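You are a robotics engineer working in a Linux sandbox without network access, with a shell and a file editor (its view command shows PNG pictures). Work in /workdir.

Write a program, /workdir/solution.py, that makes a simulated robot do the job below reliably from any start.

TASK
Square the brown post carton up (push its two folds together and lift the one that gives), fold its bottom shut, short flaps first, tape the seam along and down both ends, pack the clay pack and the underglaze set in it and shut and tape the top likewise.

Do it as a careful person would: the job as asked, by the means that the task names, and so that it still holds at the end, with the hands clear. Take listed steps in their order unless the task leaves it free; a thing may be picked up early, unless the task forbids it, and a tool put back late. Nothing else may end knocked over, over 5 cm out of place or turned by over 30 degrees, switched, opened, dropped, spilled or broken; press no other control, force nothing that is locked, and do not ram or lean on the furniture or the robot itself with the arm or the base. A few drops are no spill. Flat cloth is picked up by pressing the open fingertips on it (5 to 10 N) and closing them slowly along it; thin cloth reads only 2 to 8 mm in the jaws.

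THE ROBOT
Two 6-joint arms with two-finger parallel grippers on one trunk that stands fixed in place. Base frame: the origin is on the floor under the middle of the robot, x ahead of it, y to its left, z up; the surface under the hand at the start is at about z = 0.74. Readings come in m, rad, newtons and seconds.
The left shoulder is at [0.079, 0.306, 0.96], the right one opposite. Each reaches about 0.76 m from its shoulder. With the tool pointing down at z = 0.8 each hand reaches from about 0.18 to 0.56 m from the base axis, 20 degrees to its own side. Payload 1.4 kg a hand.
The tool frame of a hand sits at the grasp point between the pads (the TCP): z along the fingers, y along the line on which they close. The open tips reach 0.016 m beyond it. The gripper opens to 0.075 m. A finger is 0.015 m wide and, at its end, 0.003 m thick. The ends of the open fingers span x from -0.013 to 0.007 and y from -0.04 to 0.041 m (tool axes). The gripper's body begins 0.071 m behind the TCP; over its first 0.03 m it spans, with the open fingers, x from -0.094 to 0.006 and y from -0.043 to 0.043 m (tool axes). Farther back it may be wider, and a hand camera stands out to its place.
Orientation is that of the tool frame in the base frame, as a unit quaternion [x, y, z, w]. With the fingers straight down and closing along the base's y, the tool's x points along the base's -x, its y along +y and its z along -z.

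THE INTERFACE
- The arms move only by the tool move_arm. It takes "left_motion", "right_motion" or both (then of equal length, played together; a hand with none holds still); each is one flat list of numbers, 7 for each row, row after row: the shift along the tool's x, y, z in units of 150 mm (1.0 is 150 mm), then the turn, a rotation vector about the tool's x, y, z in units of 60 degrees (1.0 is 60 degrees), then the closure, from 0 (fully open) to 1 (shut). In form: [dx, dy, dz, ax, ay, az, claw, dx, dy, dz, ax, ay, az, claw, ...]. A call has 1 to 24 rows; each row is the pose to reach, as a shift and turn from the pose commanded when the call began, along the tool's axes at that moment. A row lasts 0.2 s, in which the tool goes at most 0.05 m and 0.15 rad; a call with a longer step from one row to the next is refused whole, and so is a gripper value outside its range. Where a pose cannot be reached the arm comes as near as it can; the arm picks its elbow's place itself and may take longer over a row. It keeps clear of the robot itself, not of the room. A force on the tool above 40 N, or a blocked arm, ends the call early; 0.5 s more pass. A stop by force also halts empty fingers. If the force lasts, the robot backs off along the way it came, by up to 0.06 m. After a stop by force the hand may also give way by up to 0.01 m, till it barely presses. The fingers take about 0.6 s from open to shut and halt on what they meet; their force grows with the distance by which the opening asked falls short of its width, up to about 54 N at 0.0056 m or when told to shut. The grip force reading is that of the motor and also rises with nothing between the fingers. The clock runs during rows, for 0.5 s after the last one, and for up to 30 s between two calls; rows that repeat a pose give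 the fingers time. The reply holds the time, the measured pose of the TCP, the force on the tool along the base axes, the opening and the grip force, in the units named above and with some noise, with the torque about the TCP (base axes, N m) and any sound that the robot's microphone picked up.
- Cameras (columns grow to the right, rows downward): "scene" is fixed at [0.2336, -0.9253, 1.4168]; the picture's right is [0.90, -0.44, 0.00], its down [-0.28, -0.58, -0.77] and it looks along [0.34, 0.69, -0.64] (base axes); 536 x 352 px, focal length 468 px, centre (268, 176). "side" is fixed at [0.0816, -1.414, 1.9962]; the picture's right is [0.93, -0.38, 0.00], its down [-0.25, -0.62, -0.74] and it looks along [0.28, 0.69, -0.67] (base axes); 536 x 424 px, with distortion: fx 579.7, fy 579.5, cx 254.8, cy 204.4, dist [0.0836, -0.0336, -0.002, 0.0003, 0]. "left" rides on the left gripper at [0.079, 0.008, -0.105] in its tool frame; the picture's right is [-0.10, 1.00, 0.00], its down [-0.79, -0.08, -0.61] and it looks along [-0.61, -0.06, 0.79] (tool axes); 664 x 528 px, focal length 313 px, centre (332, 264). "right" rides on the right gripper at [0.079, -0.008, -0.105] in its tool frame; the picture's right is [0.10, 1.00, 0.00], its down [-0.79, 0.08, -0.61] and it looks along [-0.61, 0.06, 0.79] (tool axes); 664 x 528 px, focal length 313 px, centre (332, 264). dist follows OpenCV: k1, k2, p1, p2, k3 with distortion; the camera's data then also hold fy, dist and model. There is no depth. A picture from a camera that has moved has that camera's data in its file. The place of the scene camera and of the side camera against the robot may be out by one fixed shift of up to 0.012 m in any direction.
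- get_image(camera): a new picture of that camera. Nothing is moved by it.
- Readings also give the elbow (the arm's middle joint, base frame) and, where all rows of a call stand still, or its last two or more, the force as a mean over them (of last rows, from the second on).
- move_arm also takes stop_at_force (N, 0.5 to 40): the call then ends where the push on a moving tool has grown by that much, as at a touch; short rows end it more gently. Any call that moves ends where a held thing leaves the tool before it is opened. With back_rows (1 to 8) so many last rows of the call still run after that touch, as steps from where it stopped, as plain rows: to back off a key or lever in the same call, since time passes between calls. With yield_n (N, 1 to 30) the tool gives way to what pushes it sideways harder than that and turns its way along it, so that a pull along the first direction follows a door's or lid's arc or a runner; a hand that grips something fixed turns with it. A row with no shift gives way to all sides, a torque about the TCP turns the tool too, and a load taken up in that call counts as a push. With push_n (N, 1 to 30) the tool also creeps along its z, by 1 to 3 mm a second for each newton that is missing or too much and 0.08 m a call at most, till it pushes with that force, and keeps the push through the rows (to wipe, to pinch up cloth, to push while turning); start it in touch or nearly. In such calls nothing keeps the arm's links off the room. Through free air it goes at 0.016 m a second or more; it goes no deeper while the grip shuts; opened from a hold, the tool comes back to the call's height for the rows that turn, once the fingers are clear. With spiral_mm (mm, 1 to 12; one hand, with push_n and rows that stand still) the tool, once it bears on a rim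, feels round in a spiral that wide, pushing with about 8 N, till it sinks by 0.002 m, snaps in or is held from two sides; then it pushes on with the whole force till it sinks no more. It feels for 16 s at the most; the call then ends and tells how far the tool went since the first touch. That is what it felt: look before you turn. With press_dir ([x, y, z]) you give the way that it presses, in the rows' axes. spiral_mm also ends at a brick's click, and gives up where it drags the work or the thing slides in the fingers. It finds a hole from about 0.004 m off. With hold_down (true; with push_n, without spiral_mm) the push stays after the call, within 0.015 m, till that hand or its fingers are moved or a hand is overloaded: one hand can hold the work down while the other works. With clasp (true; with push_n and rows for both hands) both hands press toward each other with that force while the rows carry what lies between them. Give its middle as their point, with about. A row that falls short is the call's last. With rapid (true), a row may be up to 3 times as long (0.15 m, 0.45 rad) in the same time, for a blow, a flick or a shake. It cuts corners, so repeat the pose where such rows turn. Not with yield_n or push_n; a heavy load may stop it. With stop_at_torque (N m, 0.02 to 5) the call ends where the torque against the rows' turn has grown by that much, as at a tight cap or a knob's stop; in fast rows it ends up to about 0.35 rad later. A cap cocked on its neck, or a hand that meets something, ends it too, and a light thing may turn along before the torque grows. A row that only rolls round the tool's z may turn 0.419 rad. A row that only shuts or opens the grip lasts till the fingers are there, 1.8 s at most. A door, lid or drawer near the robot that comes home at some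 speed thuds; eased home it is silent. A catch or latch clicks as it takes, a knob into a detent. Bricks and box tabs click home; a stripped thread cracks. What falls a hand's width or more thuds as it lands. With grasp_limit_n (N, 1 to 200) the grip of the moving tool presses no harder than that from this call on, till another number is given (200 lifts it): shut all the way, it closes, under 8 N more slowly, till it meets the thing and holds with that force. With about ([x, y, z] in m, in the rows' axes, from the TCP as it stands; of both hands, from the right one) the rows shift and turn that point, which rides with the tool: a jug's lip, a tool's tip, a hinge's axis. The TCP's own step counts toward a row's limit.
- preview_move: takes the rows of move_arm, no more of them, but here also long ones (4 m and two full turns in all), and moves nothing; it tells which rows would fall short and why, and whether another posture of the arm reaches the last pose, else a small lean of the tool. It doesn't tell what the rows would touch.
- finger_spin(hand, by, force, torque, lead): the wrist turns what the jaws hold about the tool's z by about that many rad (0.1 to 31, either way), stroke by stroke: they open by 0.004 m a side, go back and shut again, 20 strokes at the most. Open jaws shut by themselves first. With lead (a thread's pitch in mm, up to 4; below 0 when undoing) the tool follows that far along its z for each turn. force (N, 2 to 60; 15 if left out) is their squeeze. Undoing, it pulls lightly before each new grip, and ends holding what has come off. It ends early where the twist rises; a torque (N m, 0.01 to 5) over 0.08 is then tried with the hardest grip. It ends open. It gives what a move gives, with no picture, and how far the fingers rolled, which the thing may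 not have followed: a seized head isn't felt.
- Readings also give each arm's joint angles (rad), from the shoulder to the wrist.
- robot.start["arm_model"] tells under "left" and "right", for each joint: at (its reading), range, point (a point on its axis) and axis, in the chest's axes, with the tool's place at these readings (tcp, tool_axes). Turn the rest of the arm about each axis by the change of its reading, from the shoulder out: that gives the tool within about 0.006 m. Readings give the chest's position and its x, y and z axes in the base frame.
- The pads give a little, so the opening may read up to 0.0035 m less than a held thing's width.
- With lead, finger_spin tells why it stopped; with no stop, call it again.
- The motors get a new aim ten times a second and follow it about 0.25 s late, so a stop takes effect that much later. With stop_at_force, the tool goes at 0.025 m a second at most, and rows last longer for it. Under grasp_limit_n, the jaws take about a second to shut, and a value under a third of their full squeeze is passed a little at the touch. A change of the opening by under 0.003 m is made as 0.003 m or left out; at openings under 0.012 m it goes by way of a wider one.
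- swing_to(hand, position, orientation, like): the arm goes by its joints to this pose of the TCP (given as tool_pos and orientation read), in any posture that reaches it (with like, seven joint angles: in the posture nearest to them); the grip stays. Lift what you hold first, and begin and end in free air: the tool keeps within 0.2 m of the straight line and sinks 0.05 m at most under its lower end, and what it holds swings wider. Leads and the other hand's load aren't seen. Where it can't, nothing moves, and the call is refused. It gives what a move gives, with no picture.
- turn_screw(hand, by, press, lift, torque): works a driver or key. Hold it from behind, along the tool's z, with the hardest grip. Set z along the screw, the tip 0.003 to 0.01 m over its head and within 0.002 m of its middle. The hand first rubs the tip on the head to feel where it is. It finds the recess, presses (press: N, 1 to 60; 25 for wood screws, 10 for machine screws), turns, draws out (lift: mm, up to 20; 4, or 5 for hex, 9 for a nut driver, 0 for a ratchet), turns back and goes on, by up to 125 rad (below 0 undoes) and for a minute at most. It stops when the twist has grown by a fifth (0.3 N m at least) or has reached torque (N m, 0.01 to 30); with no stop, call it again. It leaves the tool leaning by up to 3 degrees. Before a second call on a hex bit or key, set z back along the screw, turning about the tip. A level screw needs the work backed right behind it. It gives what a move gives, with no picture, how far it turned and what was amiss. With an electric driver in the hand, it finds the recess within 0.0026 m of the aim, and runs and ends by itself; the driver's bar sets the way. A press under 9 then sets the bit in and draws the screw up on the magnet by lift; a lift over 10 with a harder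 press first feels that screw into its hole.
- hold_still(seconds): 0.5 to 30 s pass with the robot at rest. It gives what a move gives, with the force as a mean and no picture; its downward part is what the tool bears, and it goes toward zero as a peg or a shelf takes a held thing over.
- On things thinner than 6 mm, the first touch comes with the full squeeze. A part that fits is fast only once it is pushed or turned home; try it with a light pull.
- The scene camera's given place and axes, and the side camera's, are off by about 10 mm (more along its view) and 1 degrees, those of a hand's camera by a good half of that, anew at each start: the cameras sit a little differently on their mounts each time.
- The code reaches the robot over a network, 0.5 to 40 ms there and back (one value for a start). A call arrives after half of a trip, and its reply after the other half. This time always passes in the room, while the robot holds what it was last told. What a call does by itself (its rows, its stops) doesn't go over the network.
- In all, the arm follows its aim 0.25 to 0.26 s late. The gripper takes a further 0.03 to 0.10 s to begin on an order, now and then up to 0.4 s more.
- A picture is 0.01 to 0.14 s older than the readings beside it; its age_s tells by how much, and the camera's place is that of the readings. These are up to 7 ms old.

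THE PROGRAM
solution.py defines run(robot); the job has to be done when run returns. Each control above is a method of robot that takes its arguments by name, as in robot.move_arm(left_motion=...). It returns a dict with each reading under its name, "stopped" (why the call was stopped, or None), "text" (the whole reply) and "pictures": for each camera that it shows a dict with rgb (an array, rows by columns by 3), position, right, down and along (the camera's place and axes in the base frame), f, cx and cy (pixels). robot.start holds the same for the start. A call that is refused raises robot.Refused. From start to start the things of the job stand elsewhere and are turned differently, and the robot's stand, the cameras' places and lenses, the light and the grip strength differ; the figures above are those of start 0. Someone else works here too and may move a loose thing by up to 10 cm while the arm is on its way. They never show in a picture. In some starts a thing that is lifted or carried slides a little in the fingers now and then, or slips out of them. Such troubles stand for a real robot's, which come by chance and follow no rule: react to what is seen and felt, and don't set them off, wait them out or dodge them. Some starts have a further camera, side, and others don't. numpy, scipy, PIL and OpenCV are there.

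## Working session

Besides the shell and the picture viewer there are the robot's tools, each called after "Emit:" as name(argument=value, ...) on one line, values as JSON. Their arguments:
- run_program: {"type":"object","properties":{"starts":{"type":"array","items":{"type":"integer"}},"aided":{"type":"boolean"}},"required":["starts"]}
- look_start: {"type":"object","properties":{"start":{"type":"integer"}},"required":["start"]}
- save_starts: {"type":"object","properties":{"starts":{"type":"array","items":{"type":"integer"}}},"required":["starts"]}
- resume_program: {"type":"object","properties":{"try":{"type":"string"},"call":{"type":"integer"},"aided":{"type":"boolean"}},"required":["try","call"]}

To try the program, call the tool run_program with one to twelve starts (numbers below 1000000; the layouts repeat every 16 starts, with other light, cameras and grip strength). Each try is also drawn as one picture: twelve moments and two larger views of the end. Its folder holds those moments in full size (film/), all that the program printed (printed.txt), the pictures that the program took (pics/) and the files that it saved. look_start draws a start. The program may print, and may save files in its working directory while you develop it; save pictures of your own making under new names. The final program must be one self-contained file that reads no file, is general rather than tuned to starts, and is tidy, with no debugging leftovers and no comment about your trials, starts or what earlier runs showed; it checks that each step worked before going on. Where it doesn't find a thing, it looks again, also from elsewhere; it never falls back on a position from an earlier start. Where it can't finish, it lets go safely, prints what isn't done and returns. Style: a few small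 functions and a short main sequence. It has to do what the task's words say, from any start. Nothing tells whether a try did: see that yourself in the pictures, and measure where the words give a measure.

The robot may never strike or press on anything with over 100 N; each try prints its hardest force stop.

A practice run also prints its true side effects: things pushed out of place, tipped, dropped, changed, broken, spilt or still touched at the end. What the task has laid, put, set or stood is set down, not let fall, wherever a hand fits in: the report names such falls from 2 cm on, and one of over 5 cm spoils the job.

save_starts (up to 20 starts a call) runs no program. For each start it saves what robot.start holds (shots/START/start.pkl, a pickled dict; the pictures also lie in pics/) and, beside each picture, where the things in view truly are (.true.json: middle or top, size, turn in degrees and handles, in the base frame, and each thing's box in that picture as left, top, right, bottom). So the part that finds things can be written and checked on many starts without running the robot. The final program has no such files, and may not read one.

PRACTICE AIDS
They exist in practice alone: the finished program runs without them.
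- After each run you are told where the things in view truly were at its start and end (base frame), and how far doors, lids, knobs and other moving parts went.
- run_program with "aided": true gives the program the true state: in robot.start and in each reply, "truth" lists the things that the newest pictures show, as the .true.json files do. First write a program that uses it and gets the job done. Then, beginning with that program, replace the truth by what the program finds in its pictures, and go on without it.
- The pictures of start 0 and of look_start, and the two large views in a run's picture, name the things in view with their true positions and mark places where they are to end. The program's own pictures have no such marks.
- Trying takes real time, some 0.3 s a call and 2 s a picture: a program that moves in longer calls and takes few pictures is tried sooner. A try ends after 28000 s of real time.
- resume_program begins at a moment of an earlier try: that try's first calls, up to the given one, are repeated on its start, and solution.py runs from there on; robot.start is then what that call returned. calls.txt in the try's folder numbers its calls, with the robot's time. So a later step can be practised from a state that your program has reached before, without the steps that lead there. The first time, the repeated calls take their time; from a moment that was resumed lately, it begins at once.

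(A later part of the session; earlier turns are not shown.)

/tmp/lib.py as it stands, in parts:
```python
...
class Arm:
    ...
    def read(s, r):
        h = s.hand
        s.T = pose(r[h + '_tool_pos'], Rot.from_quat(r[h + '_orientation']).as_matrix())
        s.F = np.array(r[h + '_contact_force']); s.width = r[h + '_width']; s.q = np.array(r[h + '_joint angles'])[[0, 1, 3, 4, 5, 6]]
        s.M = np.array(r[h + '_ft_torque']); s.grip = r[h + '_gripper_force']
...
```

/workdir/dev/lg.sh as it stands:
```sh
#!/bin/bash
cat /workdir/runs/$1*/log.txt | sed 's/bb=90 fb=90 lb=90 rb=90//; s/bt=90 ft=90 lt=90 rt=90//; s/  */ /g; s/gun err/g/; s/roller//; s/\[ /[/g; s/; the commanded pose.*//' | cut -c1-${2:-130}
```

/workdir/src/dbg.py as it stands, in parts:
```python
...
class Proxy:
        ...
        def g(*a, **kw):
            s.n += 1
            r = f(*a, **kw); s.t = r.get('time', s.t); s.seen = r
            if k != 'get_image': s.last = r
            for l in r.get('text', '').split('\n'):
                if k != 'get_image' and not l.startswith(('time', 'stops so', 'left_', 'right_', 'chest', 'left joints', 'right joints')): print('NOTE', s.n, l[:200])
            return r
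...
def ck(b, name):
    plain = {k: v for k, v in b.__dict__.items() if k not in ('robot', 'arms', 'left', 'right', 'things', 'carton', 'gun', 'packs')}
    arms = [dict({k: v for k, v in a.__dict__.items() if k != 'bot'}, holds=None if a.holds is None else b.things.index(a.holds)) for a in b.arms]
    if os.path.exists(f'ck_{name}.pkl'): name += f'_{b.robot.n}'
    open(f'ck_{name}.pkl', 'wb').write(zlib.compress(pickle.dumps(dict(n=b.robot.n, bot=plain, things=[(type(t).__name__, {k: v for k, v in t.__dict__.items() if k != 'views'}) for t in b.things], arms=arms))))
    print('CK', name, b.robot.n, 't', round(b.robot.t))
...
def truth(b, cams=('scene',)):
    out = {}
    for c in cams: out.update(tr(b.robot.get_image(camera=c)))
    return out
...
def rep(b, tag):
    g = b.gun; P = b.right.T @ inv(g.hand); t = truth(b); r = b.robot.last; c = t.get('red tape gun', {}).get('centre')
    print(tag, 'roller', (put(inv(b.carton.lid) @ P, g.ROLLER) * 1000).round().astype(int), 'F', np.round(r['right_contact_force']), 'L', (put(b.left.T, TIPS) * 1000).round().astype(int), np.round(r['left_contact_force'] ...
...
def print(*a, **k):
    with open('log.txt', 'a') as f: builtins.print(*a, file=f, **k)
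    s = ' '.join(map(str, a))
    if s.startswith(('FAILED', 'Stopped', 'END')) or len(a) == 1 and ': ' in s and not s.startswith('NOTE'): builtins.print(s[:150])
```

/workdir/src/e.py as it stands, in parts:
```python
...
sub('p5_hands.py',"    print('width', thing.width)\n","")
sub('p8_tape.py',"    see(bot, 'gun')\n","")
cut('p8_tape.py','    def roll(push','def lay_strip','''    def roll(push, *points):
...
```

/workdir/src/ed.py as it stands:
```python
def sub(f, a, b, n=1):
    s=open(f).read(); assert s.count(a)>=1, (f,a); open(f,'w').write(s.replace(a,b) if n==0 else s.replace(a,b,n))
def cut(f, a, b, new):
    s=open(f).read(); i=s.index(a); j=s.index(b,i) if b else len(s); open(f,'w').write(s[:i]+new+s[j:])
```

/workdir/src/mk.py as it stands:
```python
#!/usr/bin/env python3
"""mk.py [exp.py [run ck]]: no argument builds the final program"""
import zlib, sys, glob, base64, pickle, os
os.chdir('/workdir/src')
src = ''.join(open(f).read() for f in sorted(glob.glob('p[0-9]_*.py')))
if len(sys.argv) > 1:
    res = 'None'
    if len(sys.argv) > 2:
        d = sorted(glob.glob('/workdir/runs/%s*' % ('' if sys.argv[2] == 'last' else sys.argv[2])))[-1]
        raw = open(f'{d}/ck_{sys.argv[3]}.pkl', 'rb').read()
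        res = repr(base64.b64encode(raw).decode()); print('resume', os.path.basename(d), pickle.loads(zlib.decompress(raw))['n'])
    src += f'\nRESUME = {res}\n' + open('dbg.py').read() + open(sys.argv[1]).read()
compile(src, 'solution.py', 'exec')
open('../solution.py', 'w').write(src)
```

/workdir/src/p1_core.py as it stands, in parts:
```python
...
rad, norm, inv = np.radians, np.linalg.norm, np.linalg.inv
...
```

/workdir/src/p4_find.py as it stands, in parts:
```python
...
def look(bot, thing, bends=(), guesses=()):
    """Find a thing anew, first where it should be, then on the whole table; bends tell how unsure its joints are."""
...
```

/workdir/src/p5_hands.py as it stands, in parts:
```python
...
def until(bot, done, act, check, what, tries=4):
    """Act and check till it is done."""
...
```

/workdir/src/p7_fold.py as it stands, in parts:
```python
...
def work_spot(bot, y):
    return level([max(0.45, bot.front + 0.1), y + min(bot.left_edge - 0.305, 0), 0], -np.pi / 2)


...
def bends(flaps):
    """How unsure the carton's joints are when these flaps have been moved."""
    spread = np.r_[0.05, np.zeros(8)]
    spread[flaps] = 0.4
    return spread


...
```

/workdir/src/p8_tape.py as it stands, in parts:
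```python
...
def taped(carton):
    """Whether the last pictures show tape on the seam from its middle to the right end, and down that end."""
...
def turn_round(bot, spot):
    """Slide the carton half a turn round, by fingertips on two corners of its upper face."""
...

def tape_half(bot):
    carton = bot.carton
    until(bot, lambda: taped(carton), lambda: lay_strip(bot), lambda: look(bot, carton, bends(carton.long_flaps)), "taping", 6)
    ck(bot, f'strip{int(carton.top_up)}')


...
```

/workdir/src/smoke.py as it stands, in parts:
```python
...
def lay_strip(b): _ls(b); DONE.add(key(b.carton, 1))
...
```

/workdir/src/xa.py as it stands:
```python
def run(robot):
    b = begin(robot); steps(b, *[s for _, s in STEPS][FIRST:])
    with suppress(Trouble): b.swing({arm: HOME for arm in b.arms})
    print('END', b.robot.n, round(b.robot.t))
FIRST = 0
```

View /workdir/runs/075_start0/film.png

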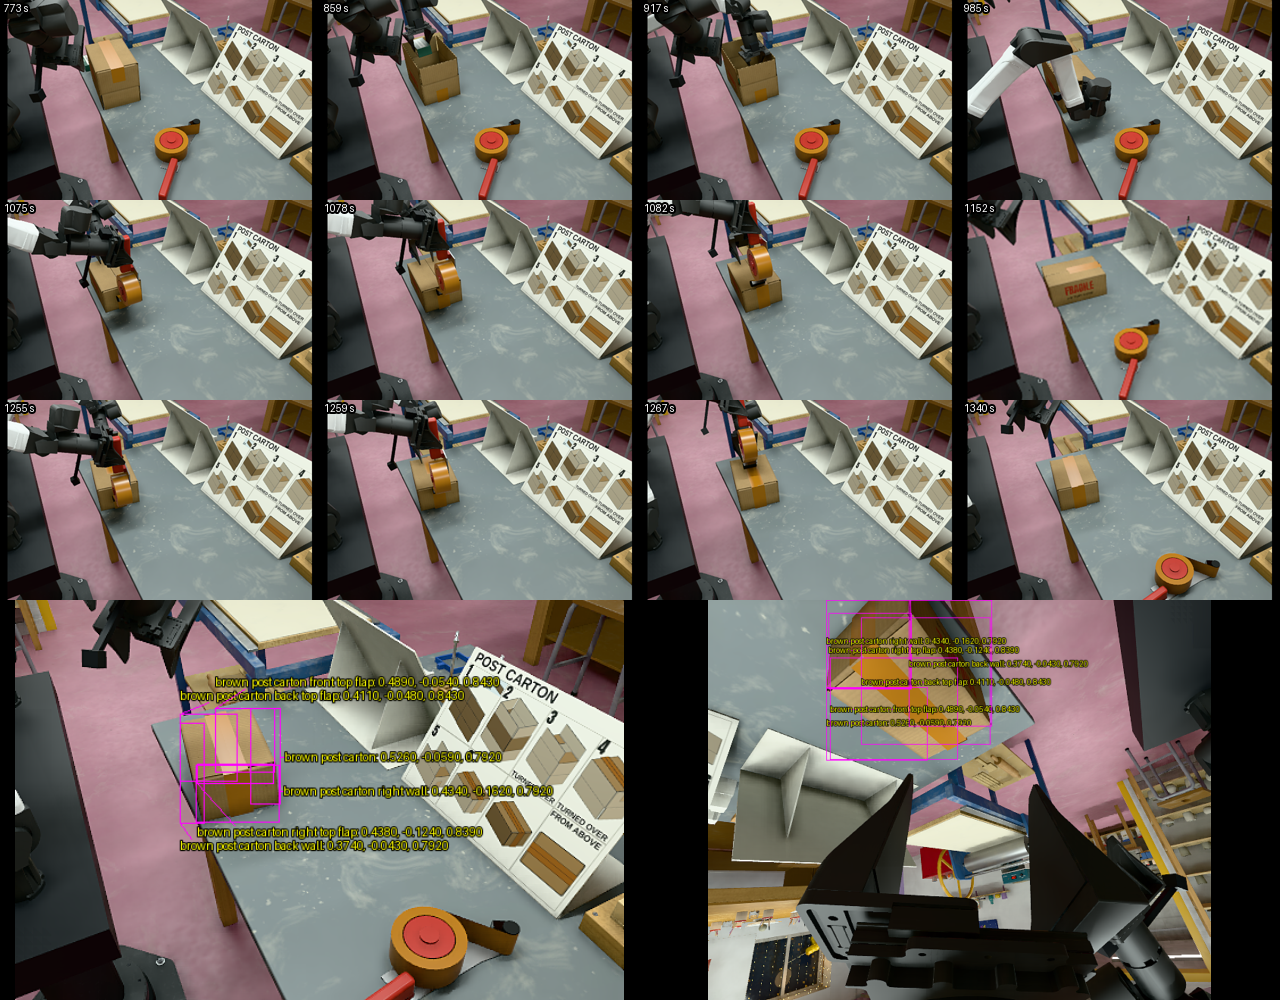

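```bash
cd /workdir/src; python3 - <<'E'
from ed import *
cut('p8_tape.py', "def tape_half(bot):", None, '''def tape_half(bot, loose):
    """Lay a strip over the right end. While the long flaps are loose, they spring up again if it fails."""
    carton = bot.carton

    def check():
        look(bot, carton)
        if loose and not taped(carton):
            carton.joints[carton.long_flaps] = rad(55)
            look(bot, carton, bends(carton.long_flaps))

    until(bot, lambda: taped(carton), lambda: lay_strip(bot), check, "taping", 6)
    carton.joints[carton.upper] = np.pi / 2
    ck(bot, f'strip{int(carton.top_up)}')


def tape_seam(bot):
    """Tape from the right end to past the middle, turn the carton round, and do the same again."""
    tape_half(bot, loose=True)
    turn_round(bot, work_spot(bot, -0.02))
    tape_half(bot, loose=False)
''')
sub('dbg.py', """    g = b.gun; P = b.right.T @ inv(g.hand); t = truth(b); r""", """    g = b.gun; P = b.right.T @ inv(g.hand); t = truth(b) if '-0.008' in tag else {}; r""")
E
python3 mk.py xa.py; LAY=3 python3 smoke.py 2>&1 | tail -4
```

```text
END 542 975
smoke ok 975
```

Emit:
run_program(starts=[1,3,4,6,7,8], aided=true)

```text
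start 1: the program ran to its end; ended at 1744 s after 1114 calls; force stops 0; side effects: none; picture: runs/076_start1/film.png
truly, at the start (base frame, m): brown post carton middle [0.477, -0.072, 0.742], turned -81.0 degrees; clay pack middle [0.678, 0.081, 0.757], turned 160.0 degrees; brown post carton inside top [0.433, -0.078, 0.818], turned -81.0 degrees; underglaze set middle [0.514, 0.229, 0.758], turned -112.0 degrees; brown post carton right bottom flap middle [0.42, -0.267, 0.744], turned to -0.0 degrees (shut 90.0, open 0.0); brown post carton back bottom flap middle [0.411, -0.233, 0.751], turned to 0.0 degrees (shut 90.0, open 0.0); brown post carton right wall middle [0.504, -0.255, 0.744], turned to 2.0 degrees (shut 90.0, open 0.0); red tape gun middle [0.557, -0.564, 0.769], turned 15.0 degrees; brown post carton back wall middle [0.499, -0.22, 0.751], turned to 178.0 degrees (shut 90.0, open 0.0)
truly, at the end (base frame, m): brown post carton middle [0.536, -0.024, 0.792], turned -98.0 degrees; clay pack middle [0.498, -0.006, 0.763], turned -96.0 degrees; brown post carton inside top [0.46, -0.013, 0.748], turned -98.0 degrees; underglaze set middle [0.433, 0.005, 0.765], turned 83.0 degrees; brown post carton right top flap middle [0.449, -0.088, 0.839], turned to 90.0 degrees (shut 90.0, open 0.0); brown post carton back top flap middle [0.421, -0.011, 0.843], turned to 90.3 degrees (shut 90.0, open 0.0); brown post carton left top flap middle [0.471, 0.058, 0.839], turned to 90.0 degrees (shut 90.0, open 0.0); brown post carton right wall middle [0.445, -0.126, 0.792], turned to 88.7 degrees (shut 90.0, open 0.0); brown post carton front top flap middle [0.498, -0.019, 0.843], turned to 90.3 degrees (shut 90.0, open 0.0);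 brown post carton back wall middle [0.384, -0.006, 0.792], turned to 91.3 degrees (shut 90.0, open 0.0); brown post carton left wall middle [0.475, 0.096, 0.792], turned to 88.7 degrees (shut 90.0, open 0.0); brown post carton left bottom flap middle [0.471, 0.058, 0.745], turned to 89.7 degrees (shut 90.0, open 0.0); brown post carton back bottom flap middle [0.421, -0.011, 0.742], turned to 90.0 degrees (shut 90.0, open 0.0); brown post carton front bottom flap middle [0.498, -0.019, 0.742], turned to 90.0 degrees (shut 90.0, open 0.0)
truly, parts that move: brown post carton right bottom flap turns from 90 (shut) to 0 (open) degrees: -0 at the start, -0 to 143.5 on the way, 89.7 at the end; brown post carton back bottom flap turns from 90 (shut) to 0 (open) degrees: 0 at the start, -9.5 to 90.3 on the way, 90 at the end; brown post carton right wall turns from 90 (shut) to 0 (open) degrees: 2 at the start, 2 to 133.1 on the way, 88.7 at the end; brown post carton back wall turns from 90 (shut) to 0 (open) degrees: 178 at the start, 46.9 to 178 on the way, 91.3 at the end; brown post carton front bottom flap turns from 90 (shut) to 0 (open) degrees: 0 at the start, -0.1 to 90.3 on the way, 90 at the end; brown post carton left bottom flap turns from 90 (shut) to 0 (open) degrees: 0 at the start, 0 to 143.8 on the way, 89.7 at the end; brown post carton left wall turns from 90 (shut) to 0 (open) degrees: 2 at the start, 2 to 133.1 on the way, 88.7 at the end; brown post carton back top flap turns from 90 (shut) to 0 (open) degrees: 0 at the start, -10.6 to 90.3 on the way, 90.3 at the end
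moving the clay pack aside: the fingers did not get round the clay pack
taping: stopped in row 21 (right hand): the held thing left the tool; the commanded pose is now the measured one
taping: stopped in row 24 (right hand): the held thing left the tool; the commanded pose is now the measured one
packing the clay pack: stopped in row 3 (left hand): the held thing left the tool; the commanded pose is now the measured one
END 1114 1744

start 3: the program ran to its end; ended at 504 s after 281 calls; force stops 0; side effects: none; picture: runs/076_start3/film.png
truly, at the start (base frame, m): brown post carton middle [0.525, -0.16, 0.742], turned -90.0 degrees; clay pack middle [0.399, 0.032, 0.757], turned 96.0 degrees; brown post carton inside top [0.48, -0.16, 0.818], turned -90.0 degrees; underglaze set middle [0.585, 0.172, 0.758], turned 21.0 degrees; brown post carton back bottom flap middle [0.436, -0.31, 0.751], turned to 0.0 degrees (shut 90.0, open 0.0); brown post carton front bottom flap middle [0.436, -0.16, 0.742], turned to 0.0 degrees (shut 90.0, open 0.0); brown post carton left bottom flap middle [0.44, -0.125, 0.748], turned to 0.0 degrees (shut 90.0, open 0.0); brown post carton back wall middle [0.525, -0.31, 0.751], turned to 178.0 degrees (shut 90.0, open 0.0); brown post carton left wall middle [0.525, -0.125, 0.748], turned to 2.0 degrees (shut 90.0, open 0.0); brown post carton back top flap middle [0.614, -0.31, 0.751], turned to 0.0 degrees (shut 90.0, open 0.0); brown post carton front top flap middle [0.614, -0.16, 0.742], turned to 0.0 degrees (shut 90.0, open 0.0); brown post carton left top flap middle [0.61, -0.125, 0.748], turned to 0.0 degrees (shut 90.0, open 0.0); red tape gun middle [0.554, -0.581, 0.769], turned 10.0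 degrees
truly, at the end (base frame, m): brown post carton middle [0.422, -0.166, 0.742], turned -74.0 degrees; clay pack middle [0.401, 0.252, 0.757], turned 90.0 degrees; brown post carton inside top [0.379, -0.179, 0.818], turned -74.0 degrees; underglaze set middle [0.499, 0.256, 0.758], turned -90.0 degrees; brown post carton back bottom flap middle [0.341, -0.207, 0.895], turned to -0.7 degrees (shut 90.0, open 0.0); brown post carton back wall middle [0.426, -0.182, 0.895], turned to 96.4 degrees (shut 90.0, open 0.0); brown post carton back top flap middle [0.512, -0.157, 0.894], turned to 0.0 degrees (shut 90.0, open 0.0); brown post carton left bottom flap middle [0.312, -0.09, 0.818], turned to -0.2 degrees (shut 90.0, open 0.0); brown post carton left wall middle [0.393, -0.067, 0.818], turned to 83.6 degrees (shut 90.0, open 0.0); brown post carton right bottom flap middle [0.374, -0.305, 0.818], turned to -0.0 degrees (shut 90.0, open 0.0); brown post carton right wall middle [0.455, -0.282, 0.818], turned to 83.6 degrees (shut 90.0, open 0.0); brown post carton left top flap middle [0.475, -0.043, 0.818], turned to 0.0 degrees (shut 90.0, open 0.0); brown post carton right top flap middle [0.537, -0.258, 0.818], turned to -0.0 degrees (shut 90.0, open 0.0); brown post carton front bottom flap middle [0.337, -0.191, 0.742], turned to 0.8 degrees (shut 90.0, open 0.0); brown post carton front top flap middle [0.507, -0.142, 0.742], turned to 0.9 degrees (shut 90.0, open 0.0)
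truly, parts that move: brown post carton back bottom flap turns from 90 (shut) to 0 (open) degrees: 0 at the start, -0.7 to 0 on the way, -0.7 at the end; brown post carton front bottom flap turns from 90 (shut) to 0 (open) degrees: 0 at the start, -0.1 to 0.8 on the way, 0.8 at the end; brown post carton left bottom flap turns from 90 (shut) to 0 (open) degrees: 0 at the start, -0.2 to 0 on the way, -0.2 at the end; brown post carton back wall turns from 90 (shut) to 0 (open) degrees: 178 at the start, 46.4 to 178 on the way, 96.4 at the end; brown post carton left wall turns from 90 (shut) to 0 (open) degrees: 2 at the start, 2 to 133.6 on the way, 83.6 at the end; brown post carton back top flap turns from 90 (shut) to 0 (open) degrees: 0 at the start, 0 to 0 on the way, 0 at the end; brown post carton front top flap turns from 90 (shut) to 0 (open) degrees: 0 at the start, 0 to 0.9 on the way, 0.9 at the end; brown post carton left top flap turns from 90 (shut) to 0 (open) degrees: 0 at the start, 0 to 0 on the way, 0 at the end
standing the carton up: stopped in row 1 (right hand): the arm was blocked; the commanded pose is now the measured one
standing the carton up: a hand could not get there
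standing the carton up: stopped in row 1 (right hand): the arm was blocked; the commanded pose is now the measured one
standing the carton up: stopped in row 14 (right hand): the arm was blocked; the commanded pose is now the measured one
standing the carton up: stopped in row 3 (right hand): the arm was blocked; the commanded pose is now the measured one
standing the carton up: it found no way there; nothing moved
standing the carton up: stopped in row 24 (right hand): the arm was blocked; the commanded pose is now the measured one
FAILED bottom_up standing the carton up did not work
END 281 504

start 4: the program ran to its end; ended at 1252 s after 794 calls; force stops 0; side effects: none; picture: runs/076_start4/film.png
truly, at the start (base frame, m): brown post carton middle [0.503, -0.067, 0.742], turned -91.0 degrees; clay pack middle [0.441, 0.291, 0.757], turned -136.0 degrees; brown post carton inside top [0.459, -0.066, 0.818], turned -91.0 degrees; underglaze set middle [0.432, 0.163, 0.758], turned 16.0 degrees; red tape gun middle [0.511, -0.511, 0.769], turned 27.0 degrees; brown post carton left bottom flap middle [0.419, -0.03, 0.748], turned to 0.0 degrees (shut 90.0, open 0.0); brown post carton front bottom flap middle [0.415, -0.065, 0.742], turned to 0.0 degrees (shut 90.0, open 0.0); brown post carton left wall middle [0.504, -0.032, 0.748], turned to 2.0 degrees (shut 90.0, open 0.0); brown post carton right bottom flap middle [0.414, -0.25, 0.744], turned to -0.0 degrees (shut 90.0, open 0.0); brown post carton back bottom flap middle [0.411, -0.215, 0.751], turned to 0.0 degrees (shut 90.0, open 0.0); brown post carton right wall middle [0.499, -0.252, 0.744], turned to 2.0 degrees (shut 90.0, open 0.0); brown post carton left top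 flap middle [0.589, -0.034, 0.748], turned to 0.0 degrees (shut 90.0, open 0.0); brown post carton back wall middle [0.5, -0.217, 0.751], turned to 178.0 degrees (shut 90.0, open 0.0); brown post carton front top flap middle [0.592, -0.069, 0.742], turned to 0.0 degrees (shut 90.0, open 0.0); cloths class drawer middle [0.434, -0.892, 1.005], slid to 0.0 (shut 0.0, open 0.176); kidneys class drawer middle [0.434, -0.892, 0.897], slid to 0.0 (shut 0.0, open 0.176)
truly, at the end (base frame, m): brown post carton middle [0.53, -0.029, 0.792], turned -96.0 degrees; clay pack middle [0.492, -0.013, 0.764], turned 82.0 degrees; brown post carton inside top [0.454, -0.021, 0.748], turned -96.0 degrees; underglaze set middle [0.427, -0.004, 0.765], turned 83.0 degrees; brown post carton right top flap middle [0.446, -0.094, 0.839], turned to 90.0 degrees (shut 90.0, open 0.0); brown post carton back top flap middle [0.415, -0.017, 0.843], turned to 90.3 degrees (shut 90.0, open 0.0); brown post carton left top flap middle [0.462, 0.052, 0.839], turned to 90.0 degrees (shut 90.0, open 0.0); brown post carton right wall middle [0.441, -0.132, 0.792], turned to 89.9 degrees (shut 90.0, open 0.0); brown post carton front top flap middle [0.492, -0.025, 0.843], turned to 90.3 degrees (shut 90.0, open 0.0); brown post carton back wall middle [0.377, -0.012, 0.792], turned to 90.1 degrees (shut 90.0, open 0.0); brown post carton left wall middle [0.466, 0.09, 0.792], turned to 89.9 degrees (shut 90.0, open 0.0); brown post carton right bottom flap middle [0.446, -0.094, 0.745], turned to 89.7 degrees (shut 90.0, open 0.0); brown post carton back bottom flap middle [0.415, -0.017, 0.742], turned to 90.0 degrees (shut 90.0, open 0.0); brown post carton left bottom flap middle [0.462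, 0.052, 0.745], turned to 89.7 degrees (shut 90.0, open 0.0); brown post carton front bottom flap middle [0.492, -0.025, 0.742], turned to 90.0 degrees (shut 90.0, open 0.0)
truly, parts that move: brown post carton left bottom flap turns from 90 (shut) to 0 (open) degrees: 0 at the start, -0.4 to 142.9 on the way, 89.7 at the end; brown post carton front bottom flap turns from 90 (shut) to 0 (open) degrees: 0 at the start, -1.2 to 90.3 on the way, 90 at the end; brown post carton left wall turns from 90 (shut) to 0 (open) degrees: 2 at the start, 2 to 133.3 on the way, 89.9 at the end; brown post carton right bottom flap turns from 90 (shut) to 0 (open) degrees: -0 at the start, -0 to 144.8 on the way, 89.7 at the end; brown post carton back bottom flap turns from 90 (shut) to 0 (open) degrees: 0 at the start, -10.1 to 90.3 on the way, 90 at the end; brown post carton right wall turns from 90 (shut) to 0 (open) degrees: 2 at the start, 2 to 133.3 on the way, 89.9 at the end; brown post carton left top flap turns from 90 (shut) to 0 (open) degrees: 0 at the start, 0 to 136.3 on the way, 90 at the end; brown post carton back wall turns from 90 (shut) to 0 (open) degrees: 178 at the start, 46.7 to 178 on the way, 90.1 at the end
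laying the tape gun in its place: the fingers did not get round the tape gun
END 794 1252

start 6: the program ran to its end; ended at 1239 s after 789 calls; force stops 0; side effects: none; picture: runs/076_start6/film.png
truly, at the start (base frame, m): brown post carton middle [0.502, -0.086, 0.742], turned -76.0 degrees; clay pack middle [0.5, 0.28, 0.757], turned -119.0 degrees; brown post carton inside top [0.458, -0.097, 0.818], turned -76.0 degrees; underglaze set middle [0.577, 0.129, 0.758], turned 162.0 degrees; red tape gun middle [0.508, -0.452, 0.769], turned 18.0 degrees; brown post carton right bottom flap middle [0.464, -0.287, 0.744], turned to -0.0 degrees (shut 90.0, open 0.0); brown post carton back bottom flap middle [0.452, -0.254, 0.751], turned to 0.0 degrees (shut 90.0, open 0.0); brown post carton right wall middle [0.547, -0.266, 0.744], turned to 2.0 degrees (shut 90.0, open 0.0); brown post carton back wall middle [0.538, -0.232, 0.751], turned to 178.0 degrees (shut 90.0, open 0.0)
truly, at the end (base frame, m): brown post carton middle [0.524, -0.021, 0.792], turned -97.0 degrees; clay pack middle [0.484, -0.005, 0.764], turned -98.0 degrees; brown post carton inside top [0.448, -0.012, 0.748], turned -97.0 degrees; underglaze set middle [0.419, 0.007, 0.765], turned -97.0 degrees; brown post carton right top flap middle [0.438, -0.086, 0.839], turned to 90.0 degrees (shut 90.0, open 0.0); brown post carton left top flap middle [0.456, 0.061, 0.839], turned to 90.0 degrees (shut 90.0, open 0.0); brown post carton back top flap middle [0.409, -0.008, 0.843], turned to 90.3 degrees (shut 90.0, open 0.0); brown post carton right wall middle [0.434, -0.124, 0.792], turned to 89.6 degrees (shut 90.0, open 0.0); brown post carton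 left wall middle [0.461, 0.099, 0.792], turned to 89.6 degrees (shut 90.0, open 0.0); brown post carton front top flap middle [0.486, -0.017, 0.843], turned to 90.3 degrees (shut 90.0, open 0.0); brown post carton back wall middle [0.371, -0.004, 0.792], turned to 90.4 degrees (shut 90.0, open 0.0); brown post carton left bottom flap middle [0.456, 0.061, 0.745], turned to 89.7 degrees (shut 90.0, open 0.0); brown post carton back bottom flap middle [0.409, -0.008, 0.742], turned to 90.0 degrees (shut 90.0, open 0.0); brown post carton front bottom flap middle [0.486, -0.017, 0.742], turned to 90.0 degrees (shut 90.0, open 0.0)
truly, parts that move: brown post carton right bottom flap turns from 90 (shut) to 0 (open) degrees: -0 at the start, -0 to 145 on the way, 89.7 at the end; brown post carton back bottom flap turns from 90 (shut) to 0 (open) degrees: 0 at the start, -9.6 to 90.3 on the way, 90 at the end; brown post carton right wall turns from 90 (shut) to 0 (open) degrees: 2 at the start, 2 to 132.5 on the way, 89.6 at the end; brown post carton back wall turns from 90 (shut) to 0 (open) degrees: 178 at the start, 47.5 to 178 on the way, 90.4 at the end; brown post carton left bottom flap turns from 90 (shut) to 0 (open) degrees: 0 at the start, -0.2 to 142.7 on the way, 89.7 at the end; brown post carton front bottom flap turns from 90 (shut) to 0 (open) degrees: 0 at the start, -0.1 to 90.3 on the way, 90 at the end; brown post carton left wall turns from 90 (shut) to 0 (open) degrees: 2 at the start, 2 to 132.5 on the way, 89.6 at the end; brown post carton left top flap turns from 90 (shut) to 0 (open) degrees: 0 at the start, 0 to 136.3 on the way, 90 at the end
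moving the clay pack aside: the clay pack is not in the fingers
moving the clay pack aside: the fingers did not get round the clay pack
END 789 1239

start 7: the program ran to its end; ended at 1251 s after 809 calls; force stops 0; side effects: none; picture: runs/076_start7/film.png
truly, at the start (base frame, m): brown post carton middle [0.432, -0.096, 0.742], turned -58.0 degrees; clay pack middle [0.42, 0.115, 0.757], turned 57.0 degrees; brown post carton inside top [0.394, -0.119, 0.818], turned -58.0 degrees; underglaze set middle [0.615, 0.062, 0.758], turned 113.0 degrees; brown post carton front bottom flap middle [0.356, -0.142, 0.742], turned to 0.0 degrees (shut 90.0, open 0.0); brown post carton left bottom flap middle [0.341, -0.11, 0.748], turned to 0.0 degrees (shut 90.0, open 0.0); brown post carton back bottom flap middle [0.435, -0.27, 0.751], turned to 0.0 degrees (shut 90.0, open 0.0); brown post carton left wall middle [0.414, -0.066, 0.748], turned to 2.0 degrees (shut 90.0, open 0.0); brown post carton back wall middle [0.511, -0.223, 0.751], turned to 178.0 degrees (shut 90.0, open 0.0); brown post carton front top flap middle [0.508, -0.049, 0.742], turned to 0.0 degrees (shut 90.0, open 0.0); brown post carton left top flap middle [0.486, -0.021, 0.748], turned to 0.0 degrees (shut 90.0, open 0.0); brown post carton back top flap middle [0.586, -0.177, 0.751], turned to 0.0 degrees (shut 90.0, open 0.0); red tape gun middle [0.508, -0.523, 0.769], turned 10.0 degrees
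truly, at the end (base frame, m): brown post carton middle [0.537, -0.017, 0.792], turned -98.0 degrees; clay pack middle [0.501, 0.001, 0.764], turned -98.0 degrees; brown post carton inside top [0.461, -0.007, 0.748], turned -98.0 degrees; underglaze set middle [0.434, 0.008, 0.765], turned -98.0 degrees; brown post carton right top flap middle [0.451, -0.08, 0.839], turned to 90.0 degrees (shut 90.0, open 0.0); brown post carton left top flap middle [0.471, 0.066, 0.839], turned to 90.0 degrees (shut 90.0, open 0.0); brown post carton back top flap middle [0.422, -0.003, 0.843], turned to 90.3 degrees (shut 90.0, open 0.0); brown post carton right wall middle [0.445, -0.118, 0.792], turned to 89.6 degrees (shut 90.0, open 0.0); brown post carton front top flap middle [0.499, -0.012, 0.843], turned to 90.3 degrees (shut 90.0, open 0.0); brown post carton left wall middle [0.476, 0.103, 0.792], turned to 89.6 degrees (shut 90.0, open 0.0); brown post carton back wall middle [0.384, 0.003, 0.792], turned to 90.4 degrees (shut 90.0, open 0.0); brown post carton left bottom flap middle [0.471, 0.066, 0.745], turned to 89.7 degrees (shut 90.0, open 0.0); brown post carton back bottom flap middle [0.422, -0.003, 0.742], turned to 90.0 degrees (shut 90.0, open 0.0); brown post carton front bottom flap middle [0.499, -0.012, 0.742], turned to 90.0 degrees (shut 90.0, open 0.0)
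truly, parts that move: brown post carton front bottom flap turns from 90 (shut) to 0 (open) degrees: 0 at the start, -0.3 to 90.3 on the way, 90 at the end; brown post carton left bottom flap turns from 90 (shut) to 0 (open) degrees: 0 at the start, -0.3 to 142.9 on the way, 89.7 at the end; brown post carton back bottom flap turns from 90 (shut) to 0 (open) degrees: 0 at the start, -9.9 to 90.3 on the way, 90 at the end; brown post carton left wall turns from 90 (shut) to 0 (open) degrees: 2 at the start, 2 to 133.9 on the way, 89.6 at the end; brown post carton back wall turns from 90 (shut) to 0 (open) degrees: 178 at the start, 46.1 to 178 on the way, 90.4 at the end; brown post carton front top flap turns from 90 (shut) to 0 (open) degrees: 0 at the start, -3.8 to 90.3 on the way, 90.3 at the end; brown post carton left top flap turns from 90 (shut) to 0 (open) degrees: 0 at the start, 0 to 136.3 on the way, 90 at the end; brown post carton back top flap turns from 90 (shut) to 0 (open) degrees: 0 at the start, -9.4 to 90.3 on the way, 90.3 at the end
taping: stopped in row 2 (right hand): the arm was blocked; the commanded pose is now the measured one
END 809 1251

start 8: the program ran to its end; ended at 1232 s after 782 calls; force stops 0; side effects: none; picture: runs/076_start8/film.png
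truly, at the start (base frame, m): clay pack middle [0.524, 0.088, 0.757], turned -119.0 degrees; brown post carton inside top [0.439, -0.174, 0.818], turned -101.0 degrees; underglaze set middle [0.494, -0.014, 0.758], turned 177.0 degrees; brown post carton back bottom flap middle [0.367, -0.313, 0.751], turned to 0.0 degrees (shut 90.0, open 0.0); brown post carton front bottom flap middle [0.396, -0.166, 0.742], turned to 0.0 degrees (shut 90.0, open 0.0); brown post carton left bottom flap middle [0.406, -0.132, 0.748], turned to 0.0 degrees (shut 90.0, open 0.0); brown post carton right bottom flap middle [0.364, -0.348, 0.744], turned to -0.0 degrees (shut 90.0, open 0.0); brown post carton back wall middle [0.454, -0.33, 0.751], turned to 178.0 degrees (shut 90.0, open 0.0); brown post carton left wall middle [0.489, -0.149, 0.748], turned to 2.0 degrees (shut 90.0, open 0.0); brown post carton right wall middle [0.447, -0.365, 0.744], turned to 2.0 degrees (shut 90.0, open 0.0); brown post carton back top flap middle [0.541, -0.347, 0.751], turned to 0.0 degrees (shut 90.0, open 0.0); brown post carton front top flap middle [0.57, -0.2, 0.742], turned to 0.0 degrees (shut 90.0, open 0.0); brown post carton left top flap middle [0.573, -0.165, 0.748], turned to 0.0 degrees (shut 90.0, open 0.0); brown post carton right top flap middle [0.53, -0.381, 0.744], turned to -0.0 degrees (shut 90.0, open 0.0)
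truly, at the end (base frame, m): brown post carton middle [0.524, -0.021, 0.792], turned -98.0 degrees; clay pack middle [0.488, -0.002, 0.763], turned -98.0 degrees; underglaze set middle [0.421, 0.009, 0.765], turned -100.0 degrees; brown post carton right top flap middle [0.437, -0.083, 0.839], turned to 90.0 degrees (shut 90.0, open 0.0); brown post carton back top flap middle [0.41, -0.004, 0.843], turned to 90.3 degrees (shut 90.0, open 0.0); brown post carton left top flap middle [0.458, 0.063, 0.839], turned to 90.0 degrees (shut 90.0, open 0.0); brown post carton right wall middle [0.432, -0.121, 0.792], turned to 89.8 degrees (shut 90.0, open 0.0); brown post carton front top flap middle [0.486, -0.015, 0.843], turned to 90.3 degrees (shut 90.0, open 0.0); brown post carton left wall middle [0.464, 0.101, 0.792], turned to 89.8 degrees (shut 90.0, open 0.0); brown post carton back wall middle [0.372, 0.001, 0.792], turned to 90.2 degrees (shut 90.0, open 0.0); brown post carton right bottom flap middle [0.437, -0.083, 0.745], turned to 89.7 degrees (shut 90.0, open 0.0); brown post carton left bottom flap middle [0.458, 0.063, 0.745], turned to 89.7 degrees (shut 90.0, open 0.0); brown post carton back bottom flap middle [0.41, -0.004, 0.742], turned to 90.0 degrees (shut 90.0, open 0.0); brown post carton front bottom flap middle [0.486, -0.015, 0.742], turned to 90.0 degrees (shut 90.0, open 0.0)
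truly, parts that move: brown post carton back bottom flap turns from 90 (shut) to 0 (open) degrees: 0 at the start, -9.1 to 90.3 on the way, 90 at the end; brown post carton front bottom flap turns from 90 (shut) to 0 (open) degrees: 0 at the start, -0.1 to 90.3 on the way, 90 at the end; brown post carton left bottom flap turns from 90 (shut) to 0 (open) degrees: 0 at the start, 0 to 144.1 on the way, 89.7 at the end; brown post carton right bottom flap turns from 90 (shut) to 0 (open) degrees: -0 at the start, -0 to 144.2 on the way, 89.7 at the end; brown post carton back wall turns from 90 (shut) to 0 (open) degrees: 178 at the start, 46.2 to 178 on the way, 90.2 at the end; brown post carton left wall turns from 90 (shut) to 0 (open) degrees: 2 at the start, 2 to 133.8 on the way, 89.8 at the end; brown post carton right wall turns from 90 (shut) to 0 (open) degrees: 2 at the start, 2 to 133.8 on the way, 89.8 at the end; brown post carton back top flap turns from 90 (shut) to 0 (open) degrees: 0 at the start, -9.8 to 90.3 on the way, 90.3 at the end
END 782 1232
```

```bash
cd /workdir; dev/lg.sh 076_start3 150 | sed -n '/CK make_room/,$p' | head -50
```

```text
CK make_room 109 t 167
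over L [359 -56 4] F[-1 0 10] R [456 -61 92] F[2 -2 1] lw=133 | [0.511, -0.03, 0.742] y-87 t0 
fit 144 carton 1 f0.98 s0.70 [486 -25 78] y-87 err [-25 5 0] y -87.0 [90 0 0 0 0 0 0 0 0]
 true lw=90 | [0.511, -0.03, 0.742] y-87 t0 
CK square_up 144 t 235
NOTE 149 stopped in row 1 (right hand): the arm was blocked
standing the carton up: stopped in row 1 (right hand): the arm was blocked
NOTE 152 stopped in row 6 (right hand): the arm was blocked
fit 160 carton 0 f0.95 s0.15 [486 -25 78] y-87 err [64 141 0] y -74.0 [90 0 0 0 0 0 0 0 0]
 true lw=84 | [0.422, -0.166, 0.742] y-74 t0 
fit 160 carton 0 f0.95 s0.15 [486 -25 78] y-87 err [64 141 0] y -74.0 [90 0 0 0 0 0 0 0 0]
 true lw=84 | [0.422, -0.166, 0.742] y-74 t0 
fit 163 carton 0 f0.95 s0.20 [486 -25 78] y-87 err [64 141 0] y -74.0 [90 0 0 0 0 0 0 0 0]
 true lw=84 | [0.422, -0.166, 0.742] y-74 t0 
fit 163 carton 0 f0.95 s0.20 [486 -25 78] y-87 err [64 141 0] y -74.0 [90 0 0 0 0 0 0 0 0]
 true lw=84 | [0.422, -0.166, 0.742] y-74 t0 
fit 166 carton 0 f0.94 s0.21 [486 -25 78] y-87 err [64 141 0] y -74.0 [90 0 0 0 0 0 0 0 0]
 true lw=84 | [0.422, -0.166, 0.742] y-74 t0 
fit 166 carton 0 f0.94 s0.21 [486 -25 78] y-87 err [64 141 0] y -74.0 [90 0 0 0 0 0 0 0 0]
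 true lw=84 | [0.422, -0.166, 0.742] y-74 t0 
found 6 carton [396. -164. 78.] y 106.0 up [0. 0. 1.] true [0.422, -0.166, 0.742] -74.0 0
LEAN ('right', 167) (55.3, 6.2, [0.26, -0.26, 0.3], [-48.0, -36.0, 143.0, 108.0, 18.0, 152.0])
LEAN ('right', 169) (10.3, 0.2, [0.26, -0.26, 0.17], [-47.0, -17.0, 167.0, 63.0, 17.0, 155.0])
NOTE 170 right hand out of reach, approached as far as the arm can: row 2 (row 2: the arm would meet the robot's body; short by 0.013 m and 0.122 rad)
standing the carton up: a hand could not get there
NOTE 176 stopped in row 2 (right hand): the arm was blocked
NOTE 179 right hand out of reach, approached as far as the arm can: row 11 (row 11: the arm would meet the robot's body; short by 0.01 m and 0.14 rad)
fit 183 carton 0 f0.78 s0.43 [396 -164 78] y106 err [-26 2 0] y -74.0 [97 0 0 0 0 0 0 0 0]
 true lw=84 | [0.422, -0.166, 0.742] y-74 t0 
fit 183 carton 0 f0.78 s0.43 [396 -164 78] y106 err [-26 2 0] y -74.0 [97 0 0 0 0 0 0 0 0]
 true lw=84 | [0.422, -0.166, 0.742] y-74 t0 
fit 186 carton 0 f0.86 s0.46 [396 -164 78] y106 err [-26 2 0] y -74.0 [97 0 0 0 0 0 0 0 0]
 true lw=84 | [0.422, -0.166, 0.742] y-74 t0 
fit 186 carton 0 f0.86 s0.46 [396 -164 78] y106 err [-26 2 0] y -74.0 [97 0 0 0 0 0 0 0 0]
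 true lw=84 | [0.422, -0.166, 0.742] y-74 t0 
fit 189 carton 1 f0.90 s0.50 [396 -165 78] y106 err [-26 1 0] y -74.0 [96 0 0 0 0 0 0 0 0]
 true lw=84 | [0.422, -0.166, 0.742] y-74 t0 
fit 189 carton 1 f0.90 s0.50 [396 -165 78] y106 err [-26 1 0] y -74.0 [96 0 0 0 0 0 0 0 0]
 true lw=84 | [0.422, -0.166, 0.742] y-74 t0 
LEAN ('right', 190) (55.5, 6.3, [0.26, -0.26, 0.3], [-48.0, -36.0, 143.0, 108.0, 18.0, 153.0])
NOTE 193 stopped in row 1 (right hand): the arm was blocked
standing the carton up: stopped in row 1 (right hand): the arm was blocked
NOTE 197 stopped in row 6 (right hand): the arm was blocked
fit 205 carton 1 f0.95 s0.43 [396 -165 78] y107 err [-26 1 0] y -74.0 [96 0 0 0 0 0 0 0 0]
 true lw=84 | [0.422, -0.166, 0.742] y-74 t0 
fit 205 carton 1 f0.95 s0.43 [396 -165 78] y107 err [-26 1 0] y -74.0 [96 0 0 0 0 0 0 0 0]
 true lw=84 | [0.422, -0.166, 0.742] y-74 t0 
LEAN ('right', 206) (55.5, 6.3, [0.26, -0.26, 0.3], [-49.0, -35.0, 143.0, 110.0, 18.0, 150.0])
NOTE 208 stopped in row 14 (right hand): the arm was blocked
standing the carton up: stopped in row 14 (right hand): the arm was blocked
```

```bash
cd /workdir; for r in 076_start1 076_start6 072_start2; do echo == $r; dev/lg.sh $r 130 | sed -n '/CK get_bearings/,/CK make_room/p' | grep -v "^ true\|carton" | awk '!(/^LEAN/ && p) {print} {p=/^LEAN/}'; done; echo == 4; dev/lg.sh 076_start4 130 | grep -B5 -A3 "did not get"; echo == 7;  dev/lg.sh 076_start7 130 | grep -B7 -A4 "^taping"
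```

```text
== 076_start1
CK get_bearings 36 t 38
fit 40 underg 1 f0.98 s0.87 [502 230 16] y-112 err [-12 1 -2] y -112.0 
fit 64 underg 1 f0.85 s0.84 [394 304 18] y-89 err [-12 2 0] y -90.0 
fit 68 clay p 1 f0.92 s0.40 [666 80 35] y-21 err [-12 -1 18] y 160.0 
moving the clay pack aside: the fingers did not get round the clay pack
found 6 clay pack [655. 135. 17.] y 160.0 up [0. 0. 1.] true [0.667, 0.133, 0.757] 160.0 0
fit 93 clay p 1 f1.00 s0.83 [659 132 15] y159 err [-8 -1 -2] y 160.0 
fit 114 clay p 1 f0.92 s0.78 [487 308 17] y93 err [-12 3 0] y 91.0 
CK make_room 134 t 201
== 076_start6
CK get_bearings 36 t 38
fit 40 clay p 1 f0.96 s0.87 [499 284 15] y-119 err [-1 4 -2] y -119.0 
moving the clay pack aside: the clay pack is not in the fingers
found 3 clay pack [591. 256. 17.] y 58.0 up [0. 0. 1.] true [0.592, 0.252, 0.757] -122.0 0
fit 64 clay p 1 f0.98 s0.76 [595 254 15] y58 err [3 2 -2] y -122.0 
moving the clay pack aside: the fingers did not get round the clay pack
found 3 clay pack [592. 255. 17.] y 60.0 up [0. 0. 1.] true [0.592, 0.252, 0.757] -122.0 0
fit 87 clay p 1 f0.99 s0.78 [597 255 15] y58 err [5 3 -2] y -122.0 
fit 112 clay p 1 f0.89 s0.88 [353 335 17] y-90 err [0 1 0] y 90.0 
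fit 116 underg 1 f0.96 s0.84 [581 129 18] y162 err [4 0 0] y 162.0 
fit 138 underg 1 f0.85 s0.81 [449 334 18] y91 err [0 2 0] y 90.0 
CK make_room 158 t 252
== 072_start2
CK get_bearings 36 t 39
fit 40 underg 1 f0.99 s0.88 [487 132 18] y-155 err [2 1 0] y -155.0 
fit 59 underg 1 f0.87 s0.68 [301 205 18] y90 err [0 -3 0] y 91.0 
fit 64 clay p 1 f0.99 s0.87 [457 -6 16] y33 err [0 -1 -1] y 34.0 
moving the clay pack aside: the fingers did not get round the clay pack
found 6 clay pack [547. -33. 17.] y 27.0 up [0. 0. 1.] true [0.544, -0.029, 0.757] 27.0 0
fit 102 clay p 1 f0.86 s0.87 [506 -3 17] y27 err [2 -3 0] y 26.0 
fit 106 clay p 1 f0.99 s0.87 [506 1 16] y26 err [2 1 -1] y 26.0 
fit 131 clay p 1 f0.72 s0.89 [396 206 17] y-89 err [1 -2 0] y -89.0 
CK make_room 154 t 239
== 4
 true bb=46 fb=52 lb=88 rb=89 lw=92 | [0.377, -0.03, 0.866] y-91 t90 
CK shut_flaps 215 t 378
CK short_215 215 t 378
fit 217 tape g 1 f0.84 s0.66 [518 -507 29] y29 err [7 4 0] y 27.0 
fit 221 tape g 1 f0.97 s0.66 [519 -507 24] y28 err [8 4 -5] y 27.0 
laying the tape gun in its place: the fingers did not get round the tape gun
found 3 tape gun [517. -507. 29.] y 28.0 up [0. 0. 1.] true [0.511, -0.511, 0.769] 27.0 0
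fit 243 tape g 1 f0.97 s0.67 [519 -508 25] y28 err [8 3 -4] y 27.0 
fit 267 tape g 1 f0.86 s0.63 [467 -482 29] y47 err [5 3 0] y 45.0 
== 7
NOTE 693 heard: rip
[-4 0 0] [0.12 -0.048]  [120 -4 -53] F [-4. -7. -5.] L [451 50 106] [1 0 12] g None 
NOTE 694 heard: rip
[-4. 0. 0.3] [0.12 -0.035]  [120 -3 -39] F [-3. -5. -7.] L [450 49 106] [0 1 12] g None 
[-4. 0. 0.5] [0.12 -0.022]  [120 0 -24] F [0. -5. -6.] L [449 49 105] [-1 -1 11] g None 
NOTE 696 heard: rip, snap
NOTE 696 stopped in row 2 (right hand): the arm was blocked
taping: stopped in row 2 (right hand): the arm was blocked
fit 720 carton 1 f0.95 s0.64 [448 -10 54] y-98 err [-13 -3 1] y -98.0 [90 90 90 90 90 90 90 90 90]
 true bb=90 lb=90 lw=90 | [0.537, -0.017, 0.792] y-98 t90 
CK short_720 720 t 1122
fit 722 tape g 1 f0.86 s0.66 [456 -480 29] y50 err [-13 -5 0] y 48.0 
```

```bash
cd /workdir; dev/lg.sh 076_start3 150 | sed -n '1,/CK make_room/p' | grep -v "^ true" | cut -c1-110; sed -n '143,156p' runs/076_start3/calls.txt | cut -c1-100; ls runs/076_start3/film; python3 - <<'E'
import pickle,zlib,numpy as np
np.set_printoptions(precision=3,suppress=True,linewidth=160)
for s in (3,1,7,4,6,8):
    d=pickle.loads(zlib.decompress(open(f'/workdir/runs/076_start{s}/ck_get_bearings.pkl','rb').read()))
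    print(s,'front',round(d['bot']['front'],3),'edge',round(d['bot']['left_edge'],3))
    for a in d['arms']: print('  ',np.degrees(a['zero']).round(1),a['base'][:3,3],np.degrees(a['base'][[2,0,1],[1,2,0]]).round(1), a['skew'][:3,3])
E
```

```text
found 12 carton [517. -158. 74.] y -90.0 up [-0. -0.02 1. ] true [0.525, -0.16, 0.742] -90.0 0
found 12 carton [485. -156. 87.] y -90.0 up [0.01 0.02 1. ] true [0.525, -0.16, 0.742] -90.0 0
found 24 tape gun [529. -577. 29.] y 11.0 up [0. 0. 1.] true [0.554, -0.581, 0.769] 10.0 0
found 24 clay pack [372. 36. 17.] y 96.0 up [0. 0. 1.] true [0.399, 0.032, 0.757] 96.0 0
found 24 underglaze set [559. 177. 18.] y -159.0 up [0. 0. 1.] true [0.585, 0.172, 0.758] 21.0 0
CK get_bearings 36 t 39
fit 40 underg 1 f0.99 s0.86 [563 178 19] y-159 err [-22 6 1] y 21.0 
fit 62 underg 1 f0.97 s0.86 [476 261 18] y89 err [-23 5 0] y -90.0 
fit 66 clay p 1 f0.98 s0.86 [373 37 18] y96 err [-26 5 1] y 96.0 
fit 89 clay p 1 f0.89 s0.83 [378 256 17] y91 err [-23 4 0] y 90.0 
fit 92 carton 1 f0.96 s0.60 [501 -161 78] y-90 err [-24 -1 0] y -90.0 [2 0 0 0 0 0 0 0 0]
fit 109 carton 1 f0.97 s0.61 [480 -39 78] y-88 err [-25 2 0] y -89.0 [2 0 0 0 0 0 0 0 0]
CK make_room 109 t 167
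143 234.9 s get_image
144 234.9 s get_image
145 236.6 s move_arm
146 240.8 s move_arm
147 242.2 s move_arm
148 244.0 s move_arm
149 245.2 s move_arm
150 246.0 s swing_to
151 246.7 s swing_to
152 249.0 s move_arm
153 249.7 s swing_to
154 250.5 s swing_to
155 252.2 s move_arm
156 253.4 s move_arm
00_0s.png
01_27s.png
02_70s.png
03_91s.png
04_117s.png
05_150s.png
06_178s.png
07_223s.png
08_283s.png
09_354s.png
10_419s.png
11_504s.png
3 front 0.326 edge 0.324
   [ 0.2 -0.2  0.   1.7  0.3 -2.9] [0.043 0.305 0.224] [ 0.1 -0.4 -0.1] [ 0.002 -0.003 -0.   ]
   [ 0.  -1.4  1.1  9.  -2.1 -1.7] [ 0.076 -0.304  0.217] [0.2 1.  0. ] [-0.002  0.002  0.003]
1 front 0.342 edge 0.368
   [ 0.1  0.2  0.6  3.4 -0.6 -1. ] [0.064 0.303 0.219] [ 0.2 -1.  -0. ] [ 0.006 -0.003  0.004]
   [ 0.1 -0.7 -0.1  1.6  0.1  2.8] [ 0.055 -0.303  0.217] [ 0.1 -0.2  0.1] [0.003 0.002 0.001]
7 front 0.286 edge 0.364
   [-0.1 -0.3  0.2  3.7 -2.3  2.2] [0.066 0.304 0.216] [-0.4 -0.7  0. ] [ 0.001  0.003 -0.002]
   [-0.  -0.2 -0.   1.8  0.9  2. ] [ 0.055 -0.304  0.222] [ 0.  -0.2 -0. ] [ 0.004  0.002 -0.014]
4 front 0.302 edge 0.424
   [ 0.1  0.1 -0.4 -1.6  1.   0.3] [0.053 0.302 0.225] [ 0.  -0.1 -0. ] [0.003 0.001 0.001]
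   [ 0.  -0.1  0.1  0.6 -1.7 -1.5] [ 0.066 -0.302  0.222] [ 0.1 -0.3  0. ] [-0.    -0.     0.002]
6 front 0.302 edge 0.42
   [-0.1 -0.2  0.7  1.7 -1.1 -3.1] [0.069 0.302 0.22 ] [ 0.1 -0.8  0. ] [-0.     0.006  0.01 ]
   [ 0.1 -0.3  0.2 -2.5 -0.9 -3.3] [ 0.052 -0.302  0.224] [ 0.1 -0.2  0. ] [0.002 0.001 0.006]
8 front 0.298 edge 0.316
   [ 0.3  0.2 -0.2 -1.5 -1.2 -0.9] [0.058 0.302 0.226] [ 0.3 -0.6 -0.1] [ 0.005  0.003 -0.006]
   [ 0.3  0.1 -0.4  1.2  2.8  0.5] [ 0.062 -0.302  0.219] [ 0.5 -0.4  0.1] [-0.     0.005  0.002]
```

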